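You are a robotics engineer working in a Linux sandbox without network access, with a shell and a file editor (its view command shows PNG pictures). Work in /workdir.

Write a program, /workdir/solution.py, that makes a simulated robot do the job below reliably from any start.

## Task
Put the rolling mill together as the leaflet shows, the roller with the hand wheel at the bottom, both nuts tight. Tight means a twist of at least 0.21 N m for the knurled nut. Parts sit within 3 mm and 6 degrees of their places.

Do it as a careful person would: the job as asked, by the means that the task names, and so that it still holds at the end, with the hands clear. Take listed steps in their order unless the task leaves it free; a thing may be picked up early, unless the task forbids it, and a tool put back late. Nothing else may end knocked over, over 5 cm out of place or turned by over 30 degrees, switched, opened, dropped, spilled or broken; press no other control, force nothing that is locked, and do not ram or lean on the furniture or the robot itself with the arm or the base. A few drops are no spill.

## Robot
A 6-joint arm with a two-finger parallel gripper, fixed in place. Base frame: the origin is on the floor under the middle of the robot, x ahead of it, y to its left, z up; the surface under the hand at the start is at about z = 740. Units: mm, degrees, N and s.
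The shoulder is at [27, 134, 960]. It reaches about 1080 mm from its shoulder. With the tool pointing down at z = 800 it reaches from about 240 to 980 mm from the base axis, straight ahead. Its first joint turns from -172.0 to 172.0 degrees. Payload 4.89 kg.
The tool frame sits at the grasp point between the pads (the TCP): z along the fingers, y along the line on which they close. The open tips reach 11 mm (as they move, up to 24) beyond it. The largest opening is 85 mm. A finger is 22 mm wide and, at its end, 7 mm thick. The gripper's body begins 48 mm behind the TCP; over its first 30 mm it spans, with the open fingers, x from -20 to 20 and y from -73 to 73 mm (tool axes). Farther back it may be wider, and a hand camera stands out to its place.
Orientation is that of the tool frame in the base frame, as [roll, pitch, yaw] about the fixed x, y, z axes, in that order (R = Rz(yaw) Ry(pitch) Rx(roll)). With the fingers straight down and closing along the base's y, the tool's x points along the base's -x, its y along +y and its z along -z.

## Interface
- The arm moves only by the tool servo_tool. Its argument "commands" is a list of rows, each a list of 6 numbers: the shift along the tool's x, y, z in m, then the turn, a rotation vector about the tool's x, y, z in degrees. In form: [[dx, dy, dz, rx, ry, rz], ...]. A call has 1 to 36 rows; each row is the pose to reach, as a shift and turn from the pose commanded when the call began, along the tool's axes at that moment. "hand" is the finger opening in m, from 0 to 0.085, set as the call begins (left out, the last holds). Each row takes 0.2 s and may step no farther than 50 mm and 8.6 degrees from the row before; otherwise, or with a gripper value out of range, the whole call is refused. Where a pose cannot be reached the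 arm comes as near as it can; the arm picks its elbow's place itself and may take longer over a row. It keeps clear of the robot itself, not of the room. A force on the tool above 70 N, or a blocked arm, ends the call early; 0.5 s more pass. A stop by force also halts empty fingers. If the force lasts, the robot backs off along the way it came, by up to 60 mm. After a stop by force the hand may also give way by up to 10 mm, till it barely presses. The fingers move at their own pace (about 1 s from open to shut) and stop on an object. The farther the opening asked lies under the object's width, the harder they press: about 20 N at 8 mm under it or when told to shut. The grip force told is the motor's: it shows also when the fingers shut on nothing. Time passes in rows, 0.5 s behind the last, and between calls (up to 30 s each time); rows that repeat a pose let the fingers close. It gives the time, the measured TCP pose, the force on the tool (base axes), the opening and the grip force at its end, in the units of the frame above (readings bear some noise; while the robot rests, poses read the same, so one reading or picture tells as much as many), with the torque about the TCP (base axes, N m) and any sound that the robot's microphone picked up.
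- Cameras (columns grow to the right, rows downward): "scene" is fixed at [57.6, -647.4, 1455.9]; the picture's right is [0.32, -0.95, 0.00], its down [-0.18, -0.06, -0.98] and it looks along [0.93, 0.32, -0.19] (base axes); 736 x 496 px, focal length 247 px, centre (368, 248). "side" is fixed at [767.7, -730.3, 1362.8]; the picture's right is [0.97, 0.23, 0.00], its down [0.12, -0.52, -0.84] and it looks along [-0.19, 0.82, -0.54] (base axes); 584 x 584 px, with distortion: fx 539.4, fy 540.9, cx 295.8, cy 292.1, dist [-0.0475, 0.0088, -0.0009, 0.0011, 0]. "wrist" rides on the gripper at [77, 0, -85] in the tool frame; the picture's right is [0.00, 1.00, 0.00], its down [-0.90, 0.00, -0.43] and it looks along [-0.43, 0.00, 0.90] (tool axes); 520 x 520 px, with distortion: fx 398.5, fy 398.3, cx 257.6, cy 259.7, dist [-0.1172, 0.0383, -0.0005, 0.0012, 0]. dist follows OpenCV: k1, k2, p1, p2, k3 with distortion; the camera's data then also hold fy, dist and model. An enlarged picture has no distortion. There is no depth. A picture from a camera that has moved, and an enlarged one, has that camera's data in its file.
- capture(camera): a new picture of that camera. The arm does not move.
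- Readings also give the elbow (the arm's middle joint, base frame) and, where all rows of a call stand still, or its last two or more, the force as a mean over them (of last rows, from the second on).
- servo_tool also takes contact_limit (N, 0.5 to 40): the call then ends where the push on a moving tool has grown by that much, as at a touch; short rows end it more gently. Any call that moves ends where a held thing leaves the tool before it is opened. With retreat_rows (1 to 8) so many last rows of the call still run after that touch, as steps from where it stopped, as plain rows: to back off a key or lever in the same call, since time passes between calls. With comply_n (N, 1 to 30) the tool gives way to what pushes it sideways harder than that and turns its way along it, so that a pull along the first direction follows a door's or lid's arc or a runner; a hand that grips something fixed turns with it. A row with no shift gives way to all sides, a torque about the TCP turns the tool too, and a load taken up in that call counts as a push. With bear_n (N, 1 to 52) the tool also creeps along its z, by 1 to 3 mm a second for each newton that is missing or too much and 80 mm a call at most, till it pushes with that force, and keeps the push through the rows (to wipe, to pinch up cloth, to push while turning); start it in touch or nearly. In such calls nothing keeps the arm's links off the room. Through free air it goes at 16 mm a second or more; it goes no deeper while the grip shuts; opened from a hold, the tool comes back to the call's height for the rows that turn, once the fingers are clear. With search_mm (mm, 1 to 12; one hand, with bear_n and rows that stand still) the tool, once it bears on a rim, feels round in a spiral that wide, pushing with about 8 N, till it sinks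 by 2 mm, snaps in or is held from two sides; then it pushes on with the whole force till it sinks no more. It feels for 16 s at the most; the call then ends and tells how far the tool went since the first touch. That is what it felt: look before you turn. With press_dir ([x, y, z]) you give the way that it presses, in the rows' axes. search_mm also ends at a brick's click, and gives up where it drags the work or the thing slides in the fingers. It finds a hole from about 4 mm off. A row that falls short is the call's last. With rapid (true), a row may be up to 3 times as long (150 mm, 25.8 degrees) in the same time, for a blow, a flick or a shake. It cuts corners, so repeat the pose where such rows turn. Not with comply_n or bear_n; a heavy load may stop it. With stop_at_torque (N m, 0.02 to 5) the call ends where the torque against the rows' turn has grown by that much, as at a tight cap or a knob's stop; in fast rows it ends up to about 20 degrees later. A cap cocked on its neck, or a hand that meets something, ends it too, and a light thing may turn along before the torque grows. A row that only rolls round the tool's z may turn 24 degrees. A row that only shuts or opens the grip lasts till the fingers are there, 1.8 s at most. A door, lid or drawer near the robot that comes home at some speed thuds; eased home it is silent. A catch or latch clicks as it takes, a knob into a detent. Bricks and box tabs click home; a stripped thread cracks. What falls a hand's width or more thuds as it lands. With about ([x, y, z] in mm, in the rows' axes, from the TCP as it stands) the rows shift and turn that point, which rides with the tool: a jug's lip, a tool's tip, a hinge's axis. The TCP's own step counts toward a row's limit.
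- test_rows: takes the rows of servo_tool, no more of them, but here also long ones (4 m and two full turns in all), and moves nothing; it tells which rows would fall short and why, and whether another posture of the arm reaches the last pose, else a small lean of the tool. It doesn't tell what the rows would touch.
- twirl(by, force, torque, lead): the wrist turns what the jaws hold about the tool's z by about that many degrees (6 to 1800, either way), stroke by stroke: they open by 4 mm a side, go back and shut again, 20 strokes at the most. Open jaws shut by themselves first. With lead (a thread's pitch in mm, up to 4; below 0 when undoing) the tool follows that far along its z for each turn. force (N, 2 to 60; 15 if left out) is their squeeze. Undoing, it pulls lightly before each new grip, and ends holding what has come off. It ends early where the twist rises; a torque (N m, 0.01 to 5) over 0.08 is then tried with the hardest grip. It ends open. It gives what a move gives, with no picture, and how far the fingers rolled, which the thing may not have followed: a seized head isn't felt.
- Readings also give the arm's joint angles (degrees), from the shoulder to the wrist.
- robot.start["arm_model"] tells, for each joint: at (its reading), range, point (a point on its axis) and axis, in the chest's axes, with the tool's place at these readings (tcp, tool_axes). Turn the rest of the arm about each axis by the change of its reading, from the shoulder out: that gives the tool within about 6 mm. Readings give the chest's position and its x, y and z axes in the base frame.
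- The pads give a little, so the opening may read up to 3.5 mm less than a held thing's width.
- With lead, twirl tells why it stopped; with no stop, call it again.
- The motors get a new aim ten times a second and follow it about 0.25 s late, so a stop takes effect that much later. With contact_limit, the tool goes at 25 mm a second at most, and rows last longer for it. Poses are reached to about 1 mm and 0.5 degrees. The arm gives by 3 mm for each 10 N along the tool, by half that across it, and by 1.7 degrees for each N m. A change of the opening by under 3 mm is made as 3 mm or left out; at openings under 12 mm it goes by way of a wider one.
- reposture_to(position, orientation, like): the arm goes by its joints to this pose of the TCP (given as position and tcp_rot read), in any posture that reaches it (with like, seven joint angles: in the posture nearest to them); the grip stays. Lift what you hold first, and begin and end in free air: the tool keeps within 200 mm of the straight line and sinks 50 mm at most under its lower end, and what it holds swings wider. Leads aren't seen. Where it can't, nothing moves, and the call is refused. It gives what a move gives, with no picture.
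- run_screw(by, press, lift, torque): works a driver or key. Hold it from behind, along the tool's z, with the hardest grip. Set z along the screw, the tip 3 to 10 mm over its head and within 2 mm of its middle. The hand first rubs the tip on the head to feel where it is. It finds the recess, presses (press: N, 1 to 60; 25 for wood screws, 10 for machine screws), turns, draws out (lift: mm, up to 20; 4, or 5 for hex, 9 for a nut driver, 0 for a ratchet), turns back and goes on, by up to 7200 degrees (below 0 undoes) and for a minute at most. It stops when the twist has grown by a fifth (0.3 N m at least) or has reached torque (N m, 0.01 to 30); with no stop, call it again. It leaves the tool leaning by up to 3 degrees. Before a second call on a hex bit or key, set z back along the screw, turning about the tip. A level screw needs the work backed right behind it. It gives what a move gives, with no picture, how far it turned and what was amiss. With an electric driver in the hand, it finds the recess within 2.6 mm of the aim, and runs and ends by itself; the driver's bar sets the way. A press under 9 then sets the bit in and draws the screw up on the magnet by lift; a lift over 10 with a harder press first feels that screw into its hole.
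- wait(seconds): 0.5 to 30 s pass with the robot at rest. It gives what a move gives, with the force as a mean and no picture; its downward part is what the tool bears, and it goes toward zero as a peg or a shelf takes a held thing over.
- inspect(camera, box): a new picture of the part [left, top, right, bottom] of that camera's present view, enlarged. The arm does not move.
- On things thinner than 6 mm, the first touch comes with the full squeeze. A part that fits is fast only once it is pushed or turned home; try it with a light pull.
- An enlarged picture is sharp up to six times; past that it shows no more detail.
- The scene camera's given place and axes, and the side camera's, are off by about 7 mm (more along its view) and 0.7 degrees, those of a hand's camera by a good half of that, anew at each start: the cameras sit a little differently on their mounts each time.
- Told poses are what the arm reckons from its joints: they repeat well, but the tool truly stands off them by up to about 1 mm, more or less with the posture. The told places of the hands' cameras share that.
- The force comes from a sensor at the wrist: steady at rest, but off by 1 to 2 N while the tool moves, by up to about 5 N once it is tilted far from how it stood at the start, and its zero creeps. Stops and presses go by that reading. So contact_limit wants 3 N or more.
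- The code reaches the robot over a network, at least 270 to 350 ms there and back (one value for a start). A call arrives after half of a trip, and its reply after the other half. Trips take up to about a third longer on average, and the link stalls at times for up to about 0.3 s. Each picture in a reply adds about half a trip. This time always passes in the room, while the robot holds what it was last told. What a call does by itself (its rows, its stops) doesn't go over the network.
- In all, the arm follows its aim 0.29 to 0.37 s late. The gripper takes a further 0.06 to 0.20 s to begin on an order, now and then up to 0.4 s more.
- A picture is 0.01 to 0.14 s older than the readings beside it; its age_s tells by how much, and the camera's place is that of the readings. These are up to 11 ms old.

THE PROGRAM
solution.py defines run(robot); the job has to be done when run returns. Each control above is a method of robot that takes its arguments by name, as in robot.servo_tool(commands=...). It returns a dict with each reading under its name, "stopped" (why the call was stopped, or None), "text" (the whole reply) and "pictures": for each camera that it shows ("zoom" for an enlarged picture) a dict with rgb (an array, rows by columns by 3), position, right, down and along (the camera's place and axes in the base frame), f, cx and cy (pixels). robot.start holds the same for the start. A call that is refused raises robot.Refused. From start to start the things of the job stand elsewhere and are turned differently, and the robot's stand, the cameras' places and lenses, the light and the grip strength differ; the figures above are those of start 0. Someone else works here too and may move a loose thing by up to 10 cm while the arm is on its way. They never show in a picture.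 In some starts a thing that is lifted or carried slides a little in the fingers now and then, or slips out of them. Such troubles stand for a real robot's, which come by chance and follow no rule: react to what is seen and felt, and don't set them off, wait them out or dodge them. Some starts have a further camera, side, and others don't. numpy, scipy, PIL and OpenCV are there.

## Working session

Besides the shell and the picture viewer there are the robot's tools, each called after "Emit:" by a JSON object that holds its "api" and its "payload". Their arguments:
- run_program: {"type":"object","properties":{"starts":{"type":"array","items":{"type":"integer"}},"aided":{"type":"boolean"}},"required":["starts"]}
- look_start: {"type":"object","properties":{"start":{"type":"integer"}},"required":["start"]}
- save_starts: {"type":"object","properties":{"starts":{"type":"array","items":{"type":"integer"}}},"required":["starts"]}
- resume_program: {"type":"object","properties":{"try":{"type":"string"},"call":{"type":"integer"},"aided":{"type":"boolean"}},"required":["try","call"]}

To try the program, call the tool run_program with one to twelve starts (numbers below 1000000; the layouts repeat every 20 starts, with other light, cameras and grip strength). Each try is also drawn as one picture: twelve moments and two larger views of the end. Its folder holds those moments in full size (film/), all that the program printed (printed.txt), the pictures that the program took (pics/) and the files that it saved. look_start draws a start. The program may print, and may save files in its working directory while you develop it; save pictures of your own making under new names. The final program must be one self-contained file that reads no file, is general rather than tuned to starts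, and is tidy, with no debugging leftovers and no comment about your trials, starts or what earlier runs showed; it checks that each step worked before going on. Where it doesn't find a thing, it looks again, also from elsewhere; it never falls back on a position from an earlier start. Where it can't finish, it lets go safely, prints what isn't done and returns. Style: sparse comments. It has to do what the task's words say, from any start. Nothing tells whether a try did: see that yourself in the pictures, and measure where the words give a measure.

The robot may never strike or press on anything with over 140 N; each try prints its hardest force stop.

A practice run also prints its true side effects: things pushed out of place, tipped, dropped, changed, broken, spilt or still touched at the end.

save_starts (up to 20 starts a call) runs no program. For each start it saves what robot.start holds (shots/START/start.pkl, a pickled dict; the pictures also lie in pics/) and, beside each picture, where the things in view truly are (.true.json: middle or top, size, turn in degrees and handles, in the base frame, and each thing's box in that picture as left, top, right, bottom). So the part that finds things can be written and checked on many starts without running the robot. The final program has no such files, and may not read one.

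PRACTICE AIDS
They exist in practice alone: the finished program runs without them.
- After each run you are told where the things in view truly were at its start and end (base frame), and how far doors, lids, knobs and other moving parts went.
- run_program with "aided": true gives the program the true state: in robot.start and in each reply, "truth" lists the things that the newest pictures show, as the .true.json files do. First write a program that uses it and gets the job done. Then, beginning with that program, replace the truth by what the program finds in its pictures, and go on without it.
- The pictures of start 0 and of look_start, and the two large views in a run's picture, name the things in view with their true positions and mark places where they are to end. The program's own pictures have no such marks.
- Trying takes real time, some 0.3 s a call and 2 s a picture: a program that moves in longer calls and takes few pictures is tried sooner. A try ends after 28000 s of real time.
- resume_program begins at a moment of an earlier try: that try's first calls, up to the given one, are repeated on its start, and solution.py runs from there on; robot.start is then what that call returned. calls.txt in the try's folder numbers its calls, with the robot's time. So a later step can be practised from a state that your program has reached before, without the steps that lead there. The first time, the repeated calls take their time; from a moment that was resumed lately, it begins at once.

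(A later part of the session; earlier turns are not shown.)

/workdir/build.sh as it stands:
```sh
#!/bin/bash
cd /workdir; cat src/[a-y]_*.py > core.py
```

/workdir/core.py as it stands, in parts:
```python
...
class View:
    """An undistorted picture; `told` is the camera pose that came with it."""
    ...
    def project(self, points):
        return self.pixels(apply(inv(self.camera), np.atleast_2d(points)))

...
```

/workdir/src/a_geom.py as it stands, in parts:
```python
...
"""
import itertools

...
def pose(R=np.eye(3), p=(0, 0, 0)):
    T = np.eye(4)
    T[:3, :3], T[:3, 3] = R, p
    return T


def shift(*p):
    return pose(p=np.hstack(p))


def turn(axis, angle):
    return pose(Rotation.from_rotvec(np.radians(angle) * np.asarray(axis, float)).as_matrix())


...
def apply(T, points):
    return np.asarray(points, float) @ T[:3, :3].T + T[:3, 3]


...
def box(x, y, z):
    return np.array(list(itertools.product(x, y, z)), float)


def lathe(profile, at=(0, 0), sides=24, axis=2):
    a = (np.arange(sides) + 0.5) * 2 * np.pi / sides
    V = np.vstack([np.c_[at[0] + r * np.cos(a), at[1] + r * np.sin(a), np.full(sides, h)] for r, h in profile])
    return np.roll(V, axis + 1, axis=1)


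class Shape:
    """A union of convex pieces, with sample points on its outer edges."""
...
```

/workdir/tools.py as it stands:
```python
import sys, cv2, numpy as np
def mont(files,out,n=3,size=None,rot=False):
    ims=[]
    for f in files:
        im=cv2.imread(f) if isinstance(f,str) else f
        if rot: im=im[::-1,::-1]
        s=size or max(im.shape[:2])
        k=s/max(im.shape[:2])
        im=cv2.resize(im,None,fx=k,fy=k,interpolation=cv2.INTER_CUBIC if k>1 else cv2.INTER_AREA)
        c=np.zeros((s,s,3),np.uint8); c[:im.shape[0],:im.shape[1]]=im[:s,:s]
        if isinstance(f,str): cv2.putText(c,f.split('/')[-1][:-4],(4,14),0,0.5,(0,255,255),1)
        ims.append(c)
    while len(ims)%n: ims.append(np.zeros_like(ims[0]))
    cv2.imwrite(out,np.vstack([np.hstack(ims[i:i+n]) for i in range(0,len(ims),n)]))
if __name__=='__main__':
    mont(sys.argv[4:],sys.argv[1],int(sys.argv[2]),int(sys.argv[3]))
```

View /workdir/tmp/m.png

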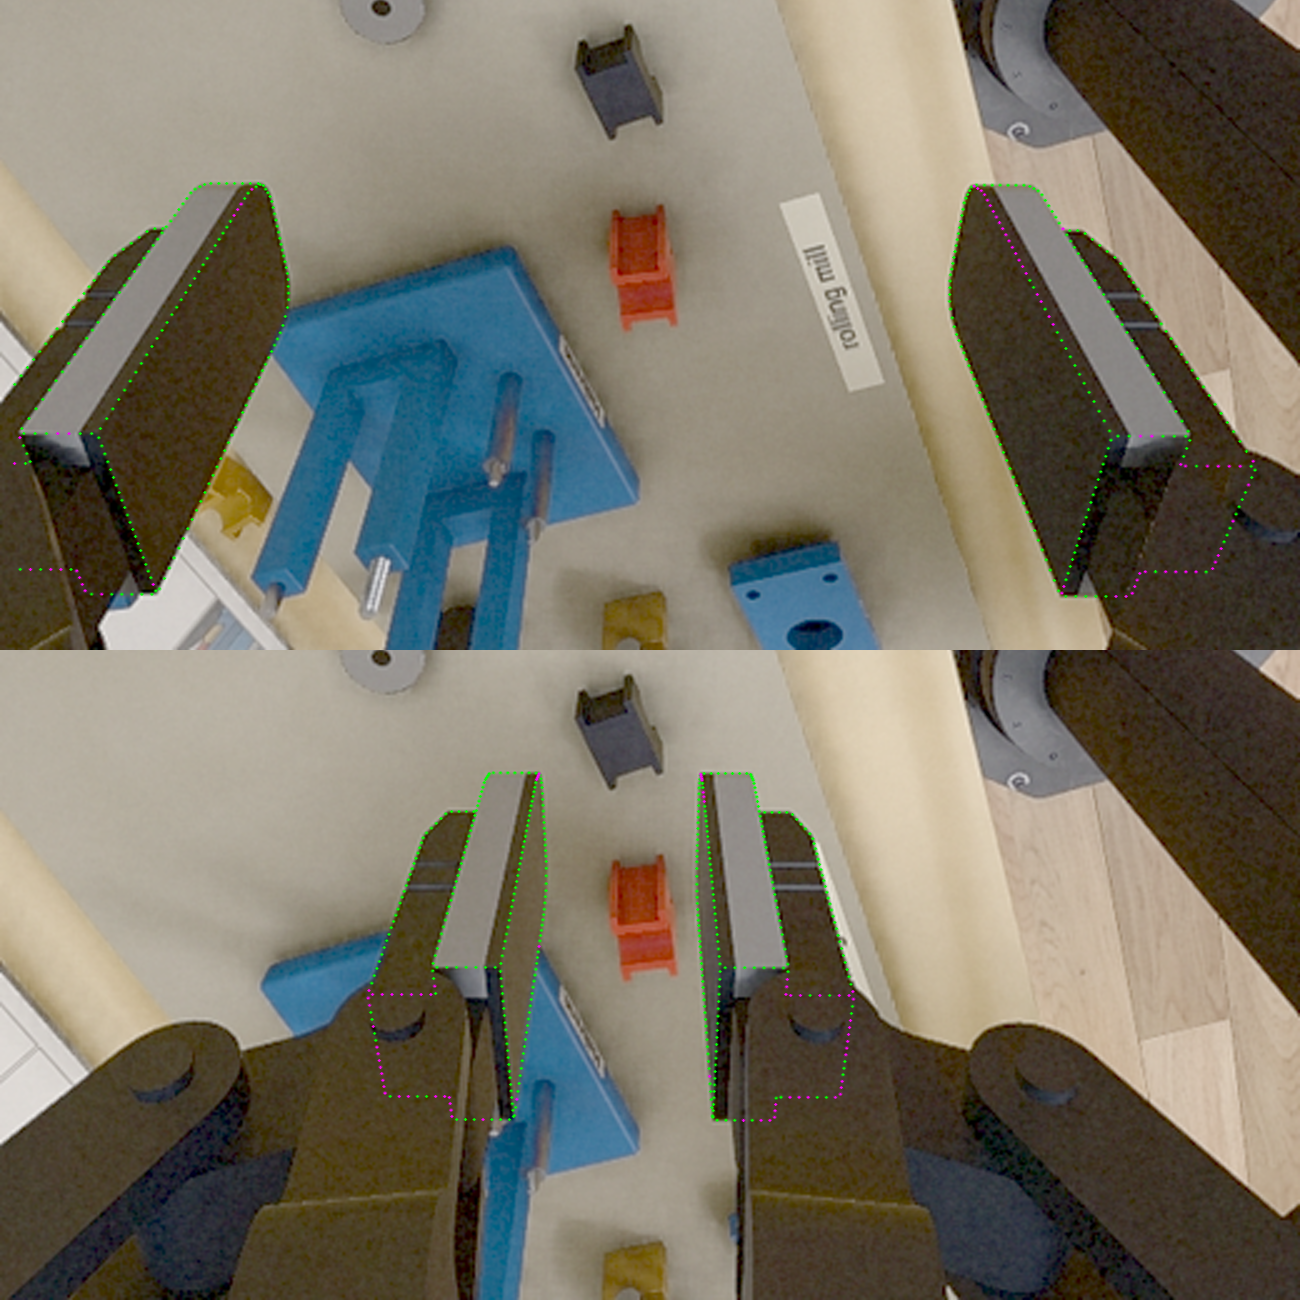

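```bash
cd /workdir; cat > src/b_models.py <<'EOF'


# ---------------------------------------------------------------- the parts and the hand

def block_shape(height, seat_above, seat_below):
    """An H-shaped bearing block with half-round seats; its x runs along the roller."""
    r, h = 7.4, height / 2
    ys = np.r_[-11.6, -r * np.cos(np.linspace(0, np.pi, 11)), 11.6]
    pieces = [np.array([[x, y, s * (h - seat * np.sqrt(max(r * r - y * y, 0)))]
                        for x in (-10.4, 10.4) for y in pair for s, seat in ((1, seat_above), (-1, seat_below))])
              for pair in zip(ys, ys[1:])]
    pieces += [box((7.4 * sx, 10.4 * sx), (11.6 * sy, 16 * sy), (-h, h)) for sx in (-1, 1) for sy in (-1, 1)]
    return Shape(pieces, bevel=0.5, step=1.2)


def roller_shape(wheel):
    pieces = [lathe([(14.5, -30), (16.05, -28.5), (16.05, 28.5), (14.5, 30)], sides=32, axis=0),
              lathe([(7.05, -57), (7.05, 66 if wheel else 57)], axis=0)]
    if wheel:
        pieces.append(lathe([(10, 64), (26.3, 68), (26.3, 80)], sides=32, axis=0))
    return Shape(pieces)


def frame_shape():
    """The origin is on the board, amid the four posts; x runs to the hand wheel, y away from the feed table."""
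    pieces, bevels = [box((-75, 75), (-66, 46), (2, 15.6))], [2.5]
    for sx in (-1, 1):
        pieces += [box((35.05 * sx, 49 * sx), (-12.05, 12.05), (15.6, 30)),
                   lathe([(5, 15.6), (5, 56.4)], (18 * sx, -42), 16),
                   lathe([(2.5, 56.4), (2.5, 61.1), (1.5, 63)], (18 * sx, -42), 12)]
        bevels += [0.9, 0, 0]
        for sy in (-1, 1):
            top = 119.1 if sx != sy else 111
            pieces += [box((35.05 * sx, 49 * sx), (12.05 * sy, 25.95 * sy), (15.6, 101.9)),
                       lathe([(3.04, 101.9), (3.04, top - 1.6), (2, top)], (42 * sx, 19 * sy), 12)]
            bevels += [0.9, 0]
    return Shape(pieces, bevel=bevels, step=2)


def fingertip(opening):
    """How far the tips reach beyond the TCP."""
    return np.sqrt(57.5 ** 2 - (opening / 2 - 5.8) ** 2) - 33.3


def finger_pieces(opening):
    w, t = opening / 2, fingertip(opening)
    pad = [(11, -37.5), (11, -5), (9.7, -1.5), (6.5, 0)]
    back = [(6.65, -7), (11.3, -7), (13.3, -12), (13.3, -37.5), (6.65, -37.5)]
    pieces = []
    for s in (-1, 1):
        pieces.append(np.array([[sx * x, s * (w + y), t + z] for x, z in pad for y in (0, 6.65) for sx in (-1, 1)]))
        pieces.append(np.array([[x, s * (w + y), t + z] for y, z in back for x in (-7.3, 7.3)]))
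    return pieces


@functools.lru_cache(None)
def hand_shape(opening):
    w, t = opening / 2, fingertip(opening)
    knuckle = [(w + 1.5, t - 43), (w + 4, t - 38.5), (w + 12, t - 38.5), (w + 14, t - 44), (20, -80), (7, -80)]
    links = [(w + 5, t - 38), (w + 14, t - 37), (w + 30, t - 45), (63 + w / 4, -64 + w / 4), (63 + w / 4, -96), (15, -96)]
    pieces = finger_pieces(opening) + [
        box((-20, 20), (-20, 20), (-80, -48)), lathe([(32, -68), (40, -80), (40, -150)], sides=12),
        box((-57, -37), (-16, 16), (-135, -75)), box((37, 77), (-6, 6), (-112, -90)),
        apply(CAMERA, box((-15, 15), (-15, 15), (-30, 3)))]
    for s in (-1, 1):
        pieces += [np.array([[x, s * y, z] for y, z in outline for x in (-half, half)])
                   for outline, half in ((knuckle, 20), (links, 14))]
    return Shape(pieces, step=6)


class Kind:
    """A sort of part: its shape, its colour, the turns that leave it the same, and the ways it can lie."""

    def __init__(self, name, shape, colour, twins, rests=(np.eye(4),), axis=None):
        self.name, self.shape, self.colour, self.rests, self.axis = name, shape, colour, rests, axis
        self.twins = [np.eye(4)] + [turn(a, 180) for a in twins]
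        self.low, self.high = shape.corners.min(0), shape.corners.max(0)
        self.radius = np.linalg.norm(shape.corners, axis=1).max()


CAMERA = shift(77, 0, -84.6) @ turn(Z, 90) @ turn(X, -25.5)
BLOCK_RESTS = [np.eye(4), turn(Y, 90), turn(X, 90), turn(X, 180)]
FRAME = Kind('mill frame', frame_shape(), 'blue', ())
SADDLE = Kind('bronze saddle', block_shape(18, 1, 0), 'gold', [Z], BLOCK_RESTS)
SPRING = Kind('spring block', block_shape(33, 1, 1), 'red', [X, Y, Z], BLOCK_RESTS[:3])
PRESSURE = Kind('pressure block', block_shape(20, 0, 1), 'black', [Z], BLOCK_RESTS)
PLAIN = Kind('plain roller', roller_shape(True), 'black', (), axis=X)
PATTERN = Kind('pattern roller', roller_shape(False), 'gold', [Z], axis=X)
YOKE = Kind('mill yoke', Shape(
    [box((-52, 52), (-27, 27), (-5, 5))],
    [(x, y, 5 * s, 3.5, s) for x in (-42, 42) for y in (-19, 19) for s in (-1, 1)]
    + [(0, 0, 5 * s, 14, s) for s in (-1, 1)], 0.2), 'blue', [X, Y, Z])
FEED = Kind('feed table', Shape(
    [box((-30, 30), (-18, 18), (-4, 4))],
    [(x, 0, 4 * s, 3.1, s) for x in (-18, 18) for s in (-1, 1)], 0.4), 'steel', [X, Y, Z])
NUT = Kind('knurled nut', Shape(
    [lathe([(13.2, -4), (13.85, -3.2), (13.85, 6.6), (13.2, 7.5)], sides=32), lathe([(8.5, -7.5), (8.5, -4)])],
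    [(0, 0, 7.5 * s, 3.3, s) for s in (-1, 1)], step=1.2), 'steel', (), [np.eye(4), turn(X, 90), turn(X, 180)], Z)
BLOCKS = (SADDLE, SPRING, PRESSURE)

# The leaflet's steps, with each part's place in the frame.
STEPS = [(SADDLE, (-42, 0, 39)), (SADDLE, (42, 0, 39)), (PLAIN, (0, 0, 47.6)),
         (SPRING, (-42, 0, 64.5)), (SPRING, (42, 0, 64.5)), (PATTERN, (0, 0, 80.6)),
         (PRESSURE, (-42, 0, 91)), (PRESSURE, (42, 0, 91)), (YOKE, (0, 0, 107)),
         (NUT, (-42, 19, 119.5)), (NUT, (42, -19, 119.5)), (FEED, (0, -42, 60.4))]
EOF
sed -i 's/^import itertools/import functools\nimport itertools/' src/a_geom.py; ./build.sh
cat > t1.py <<'EOF'
from dev import *
L=pickle.load(open('runs/005_start1/log.pkl','rb'))
ims=[]
for k,w in [('g_x85',85),('g_x21',21),('g_y21',21)]:
    v=View(L[k]); p,R=L[k]['tool']; T=pose(R,p); S=hand_shape(w)
    F=shift(605.94,154.46,749.5)@turn(Z,-45)
    im=np.clip(255*(v.rgb[:,:,::-1]/255.)**(1/1.8),0,255).astype(np.uint8).copy()
    uv=v.project(apply(T,S.p))
    if k=='g_x85': 
        off=np.array([0,0])
    for u,vv in uv+off: cv2.circle(im,(int(u),int(vv)),1,(0,255,0),-1)
    ims.append(im)
mont(ims,'tmp/m.png',3,660)
print([fingertip(w) for w in (85,50.4,21,0)])
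ims=[]
for s in range(20):
    d=pickle.load(open(f'shots/{s}/start.pkl','rb')); ims.append(cv2.resize(d['pictures']['scene']['rgb'][:,:,::-1],(400,270),interpolation=cv2.INTER_AREA))
cv2.imwrite('tmp/m2.png',np.vstack([np.hstack(ims[i:i+5]) for i in range(0,20,5)]))
EOF
python3 t1.py
```

```text
[np.float64(10.964658588991739), np.float64(20.828458319076482), np.float64(24.007591120199777), np.float64(23.906730373269895)]
```

View /workdir/tmp/m.png

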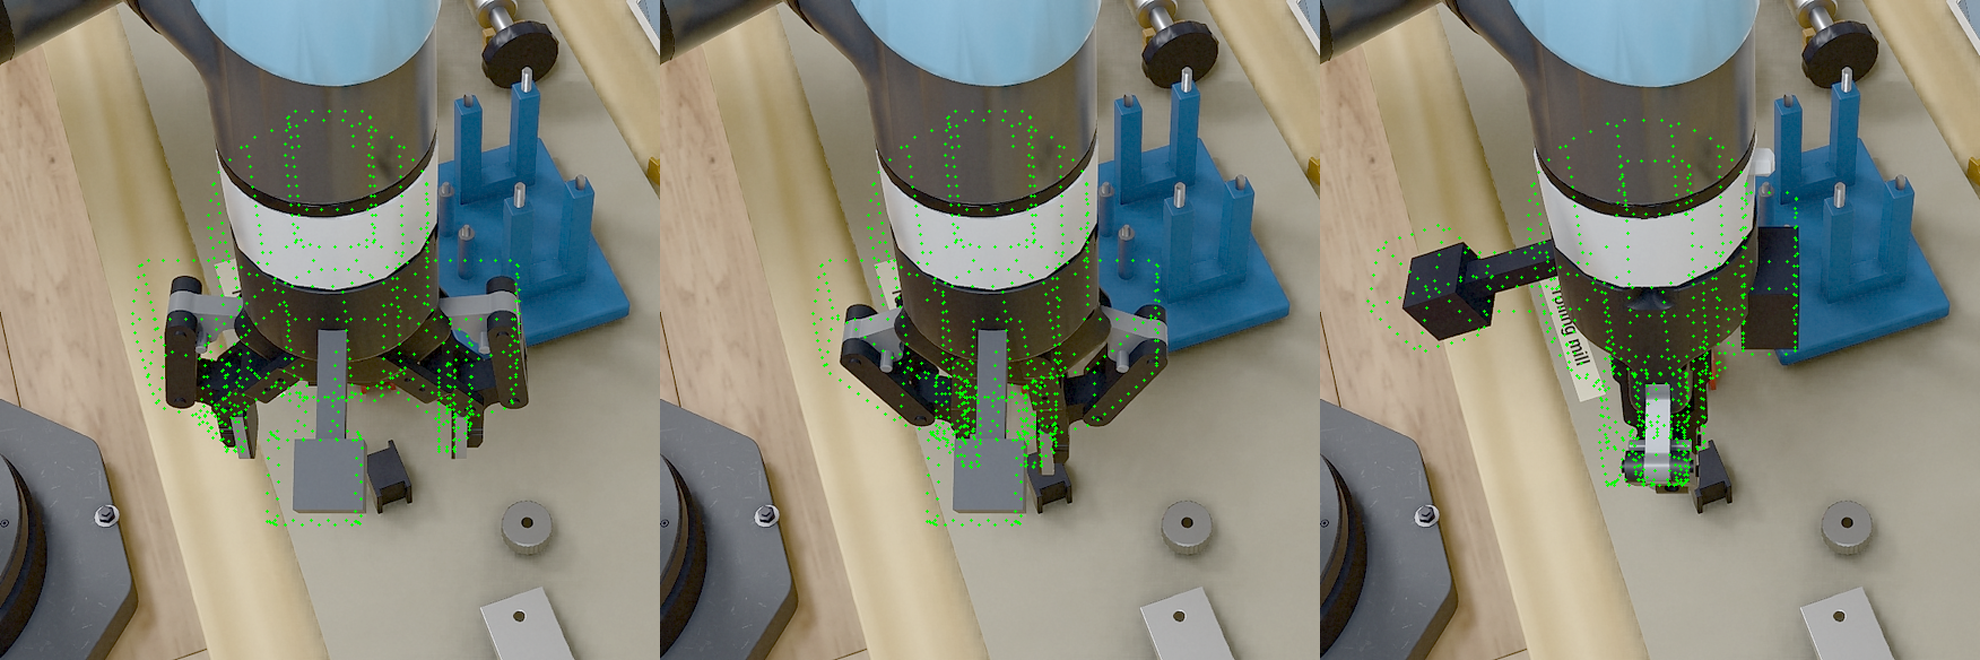

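View /workdir/tmp/m2.png

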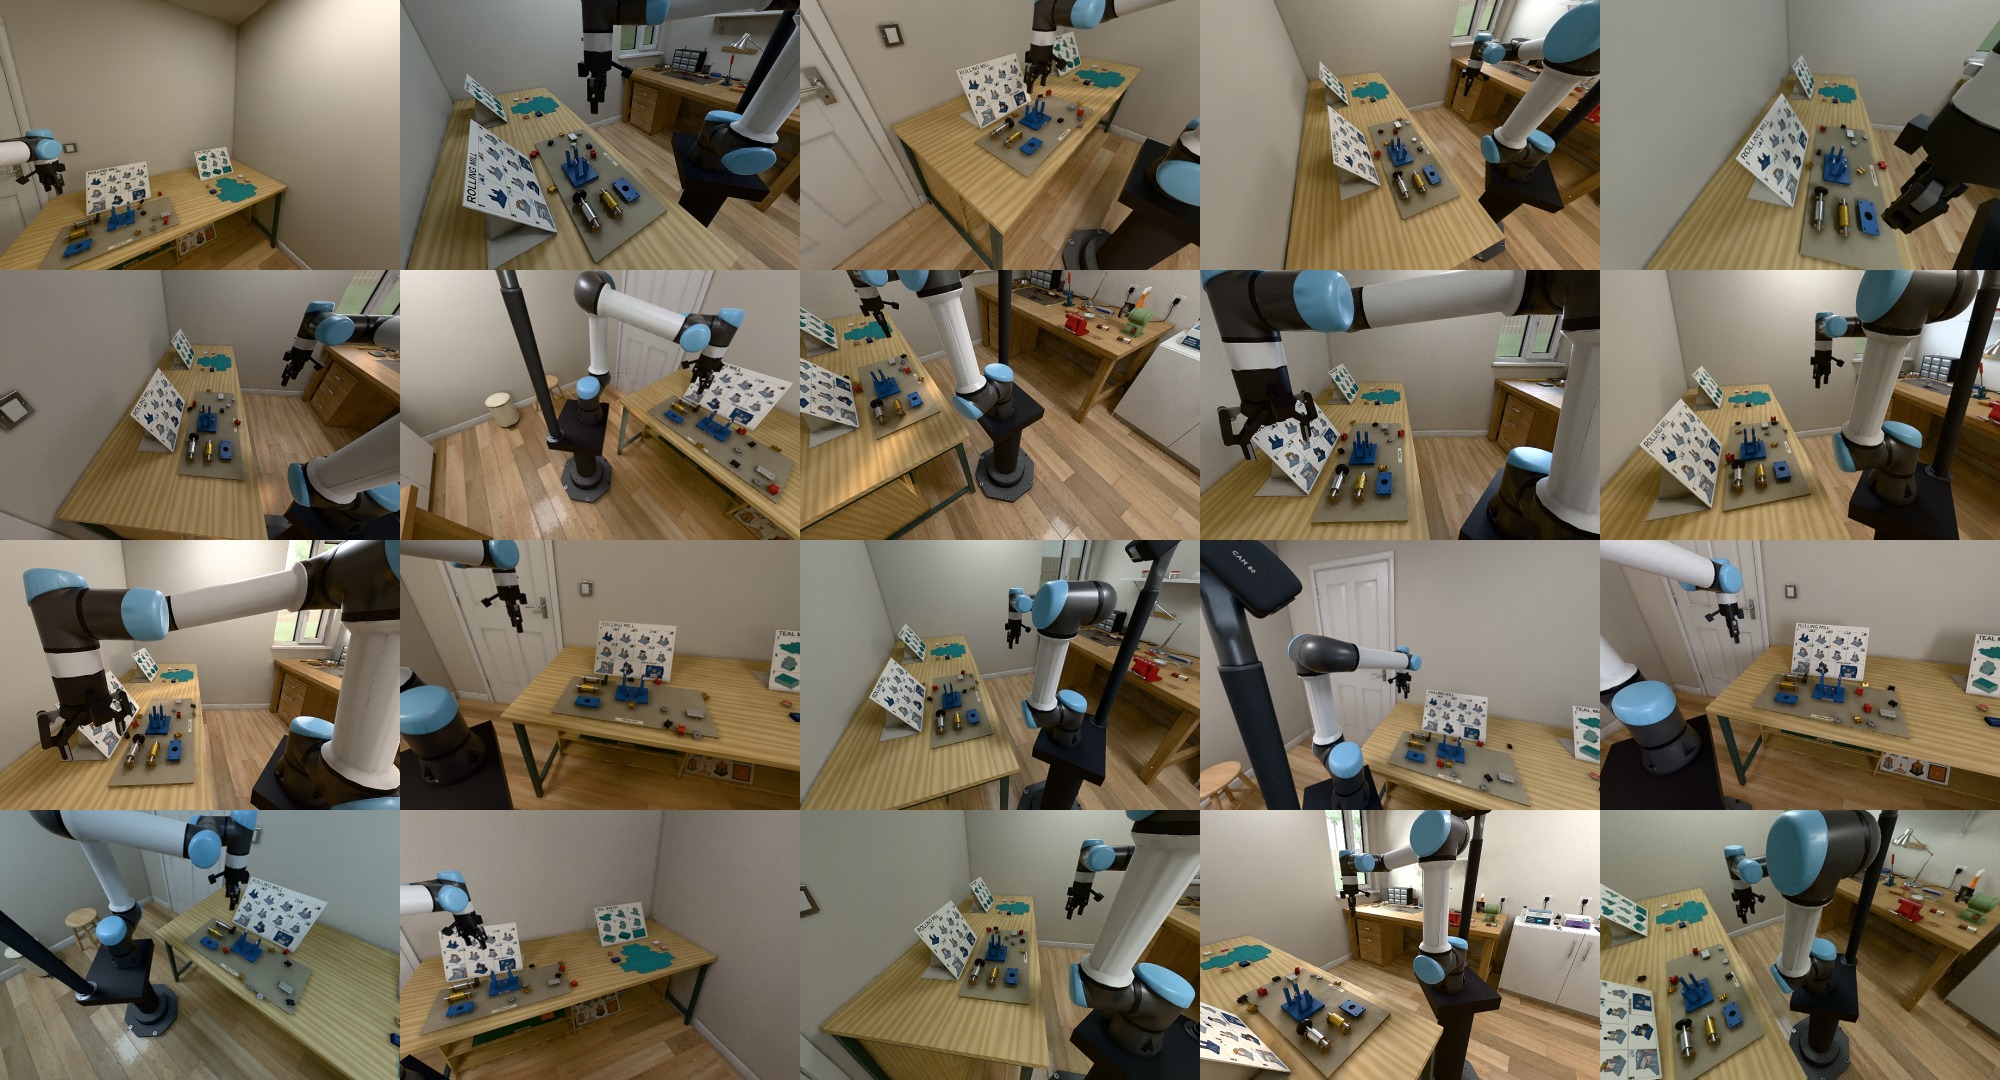

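```bash
cd /workdir && ls -la . src tmp runs | head -120 && cat build.sh && cat src/a_geom.py
```

```text
.:
total 100
drwxr-xr-x  8 agent agent  4096 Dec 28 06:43 .
drwxr-xr-x 22 root  root   4096 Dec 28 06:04 ..
-rwxr-xr-x  1 agent agent    54 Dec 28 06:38 build.sh
-rw-r--r--  1 agent agent   405 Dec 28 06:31 chk.py
-rw-r--r--  1 agent agent 16359 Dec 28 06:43 core.py
-rw-r--r--  1 agent agent  3376 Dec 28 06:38 dev.py
-rw-r--r--  1 agent agent  2324 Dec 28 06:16 explore_lib.py
-rw-r--r--  1 agent agent  1473 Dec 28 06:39 fitdims.py
-rw-r--r--  1 agent agent  1577 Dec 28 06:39 fitdims2.py
-rw-r--r--  1 agent agent  1755 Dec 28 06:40 fitdims3.py
-rw-r--r--  1 agent agent  1267 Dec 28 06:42 fitdims4.py
drwxr-xr-x  2 agent agent  4096 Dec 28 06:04 pics
drwxr-xr-x  6 agent agent  4096 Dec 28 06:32 runs
drwxr-xr-x 22 agent agent  4096 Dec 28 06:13 shots
-rw-r--r--  1 agent agent  4447 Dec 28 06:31 solution.py
drwxr-xr-x  2 agent agent  4096 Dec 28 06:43 src
drwxr-xr-x  3 agent agent  4096 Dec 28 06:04 start0
-rw-r--r--  1 agent agent   833 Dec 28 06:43 t1.py
drwxr-xr-x  2 agent agent  4096 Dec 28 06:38 tmp
-rw-r--r--  1 agent agent   783 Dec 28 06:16 tools.py
-rw-r--r--  1 agent agent  1711 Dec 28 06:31 tri.py

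runs:
total 24
drwxr-xr-x 6 agent agent 4096 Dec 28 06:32 .
drwxr-xr-x 8 agent agent 4096 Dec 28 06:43 ..
drwxr-xr-x 4 agent agent 4096 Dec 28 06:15 002_start1
drwxr-xr-x 4 agent agent 4096 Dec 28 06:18 003_start1
drwxr-xr-x 4 agent agent 4096 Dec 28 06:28 004_start1
drwxr-xr-x 4 agent agent 4096 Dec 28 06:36 005_start1

src:
total 32
drwxr-xr-x 2 agent agent 4096 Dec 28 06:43 .
drwxr-xr-x 8 agent agent 4096 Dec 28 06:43 ..
-rw-r--r-- 1 agent agent 4948 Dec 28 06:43 a_geom.py
-rw-r--r-- 1 agent agent 5483 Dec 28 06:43 b_models.py
-rw-r--r-- 1 agent agent 5928 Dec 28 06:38 c_vision.py

tmp:
total 19680
drwxr-xr-x 2 agent agent    4096 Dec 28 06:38 .
drwxr-xr-x 8 agent agent    4096 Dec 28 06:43 ..
-rw-r--r-- 1 agent agent 5099341 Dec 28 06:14 all_scene.png
-rw-r--r-- 1 agent agent 5142464 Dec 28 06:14 all_side.png
-rw-r--r-- 1 agent agent 4617196 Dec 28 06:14 all_wrist.png
-rw-r--r-- 1 agent agent 1852130 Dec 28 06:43 m.png
-rw-r--r-- 1 agent agent 3388591 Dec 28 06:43 m2.png
-rw-r--r-- 1 agent agent     278 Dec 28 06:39 mount1.pkl
-rw-r--r-- 1 agent agent   26396 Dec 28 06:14 truth.txt
#!/bin/bash
cd /workdir; cat src/[a-y]_*.py > core.py
"""Assembles the rolling mill: saddles, hand-wheel roller, spring blocks, pattern roller,
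pressure blocks, yoke, two nuts, feed table.

Parts are found by fitting solid models to the edges in the hand camera's pictures.
Poses are 4x4 matrices; lengths are in mm and angles in degrees.
"""
import functools
import itertools

import cv2
import numpy as np
from scipy.spatial import ConvexHull
from scipy.spatial.transform import Rotation

X, Y, Z = np.eye(3)


class Trouble(Exception):
    """A step did not work out."""


# ---------------------------------------------------------------- geometry

def unit(v):
    return v / np.maximum(np.linalg.norm(v, axis=-1, keepdims=True), 1e-9)


def pose(R=np.eye(3), p=(0, 0, 0)):
    T = np.eye(4)
    T[:3, :3], T[:3, 3] = R, p
    return T


def shift(*p):
    return pose(p=np.hstack(p))


def turn(axis, angle):
    return pose(Rotation.from_rotvec(np.radians(angle) * np.asarray(axis, float)).as_matrix())


def twist(v):
    return pose(Rotation.from_rotvec(np.radians(v[3:])).as_matrix(), v[:3])


def untwist(T):
    return np.r_[T[:3, 3], Rotation.from_matrix(T[:3, :3]).as_rotvec(degrees=True)]


def inv(T):
    return pose(T[:3, :3].T, -T[:3, :3].T @ T[:3, 3])


def apply(T, points):
    return np.asarray(points, float) @ T[:3, :3].T + T[:3, 3]


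def gap(A, B):
    v = untwist(inv(A) @ B)
    return np.linalg.norm(v[:3]), np.linalg.norm(v[3:])


def angle(a, b):
    return np.degrees(np.arccos(np.clip(unit(a) @ unit(b), -1, 1)))


def box(x, y, z):
    return np.array(list(itertools.product(x, y, z)), float)


def lathe(profile, at=(0, 0), sides=24, axis=2):
    a = (np.arange(sides) + 0.5) * 2 * np.pi / sides
    V = np.vstack([np.c_[at[0] + r * np.cos(a), at[1] + r * np.sin(a), np.full(sides, h)] for r, h in profile])
    return np.roll(V, axis + 1, axis=1)


class Shape:
    """A union of convex pieces, with sample points on its outer edges."""

    def __init__(self, pieces, holes=(), bevel=0.0, step=1.5):
        self.pieces, self.corners = pieces, np.vstack(pieces)
        planes, edges = [], []
        for V, radius in zip(pieces, np.broadcast_to(bevel, len(pieces))):
            hull = ConvexHull(V)
            planes.append(np.unique(hull.equations.round(5), axis=0))
            N = hull.equations[:, :3]
            for i, face in enumerate(hull.simplices):
                for k, j in enumerate(hull.neighbors[i]):
                    if j > i and N[i] @ N[j] < 0.9999:
                        a, b = V[np.delete(face, k)]
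                        n = max(1, round(np.linalg.norm(b - a) / step))
                        edges += [[a + (b - a) * (s + 0.5) / n, unit(b - a), N[i], N[j], [radius] * 3]
                                  for s in range(n)]
        self.planes = np.vstack(planes)
        self.first = np.cumsum([0] + [len(p) for p in planes[:-1]])
        edges = np.array(edges)
        p, n1, n2 = edges[:, 0], edges[:, 2], edges[:, 3]
        c = np.sum(n1 * n2, 1, keepdims=True)
        bare = [self.distance(p + 0.1 * unit(c * a - b) + 0.02 * a) > 0 for a, b in ((n1, n2), (n2, n1))]
        edges = list(edges[bare[0] & bare[1]])
        for x, y, z, r, side in holes:
            for a in np.linspace(0, 2 * np.pi, max(16, int(6 * r / step)), endpoint=False):
                out = np.array([np.cos(a), np.sin(a), 0])
                edges.append([np.array([x, y, z]) + r * out, np.cross(Z, out), side * Z, -out, [0] * 3])
        self.p, self.t, self.n1, self.n2, self.bevel = np.array(edges).transpose(1, 0, 2)

    def distance(self, points):
        d = points @ self.planes[:, :3].T + self.planes[:, 3]
        return np.maximum.reduceat(d, self.first, axis=1).min(1)

    def hides(self, eye, points, grow=-0.05):
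        """Whether the shape lies between the eye and each point."""
        height = self.planes[:, :3] @ eye + self.planes[:, 3] - grow
        rate = (points - eye) @ self.planes[:, :3].T
        with np.errstate(divide='ignore', invalid='ignore'):
            t = -height / rate
        enter = np.maximum.reduceat(np.where(rate < 0, t, 0), self.first, axis=1)
        leave = np.minimum.reduceat(np.where(rate >= 0, t, 1), self.first, axis=1)
        return (enter < np.minimum(leave, 1)).any(1)

    def outline(self, eye):
        """Edge points that face the eye: indices, places, and which of them are on the silhouette."""
        ray = unit(eye - self.p)
        f1, f2 = np.sum(ray * self.n1, 1), np.sum(ray * self.n2, 1)
        c = np.sum(self.n1 * self.n2, 1)
        rim = f1 * f2 < 0
        i = np.flatnonzero(rim | ((f1 > 0) & (f2 > 0) & (c < 0.8)))
        i = i[~self.hides(eye, self.p[i])]
        middle = self.n1[i] + self.n2[i]
        across = unit(np.cross(ray[i], self.t[i]))
        across *= np.sign(np.sum(across * middle, 1, keepdims=True))
        out = np.where(rim[i, None], across, unit(middle))
        return i, self.p[i] + self.bevel[i] * (out - middle / (1 + c[i, None])), rim[i]
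```

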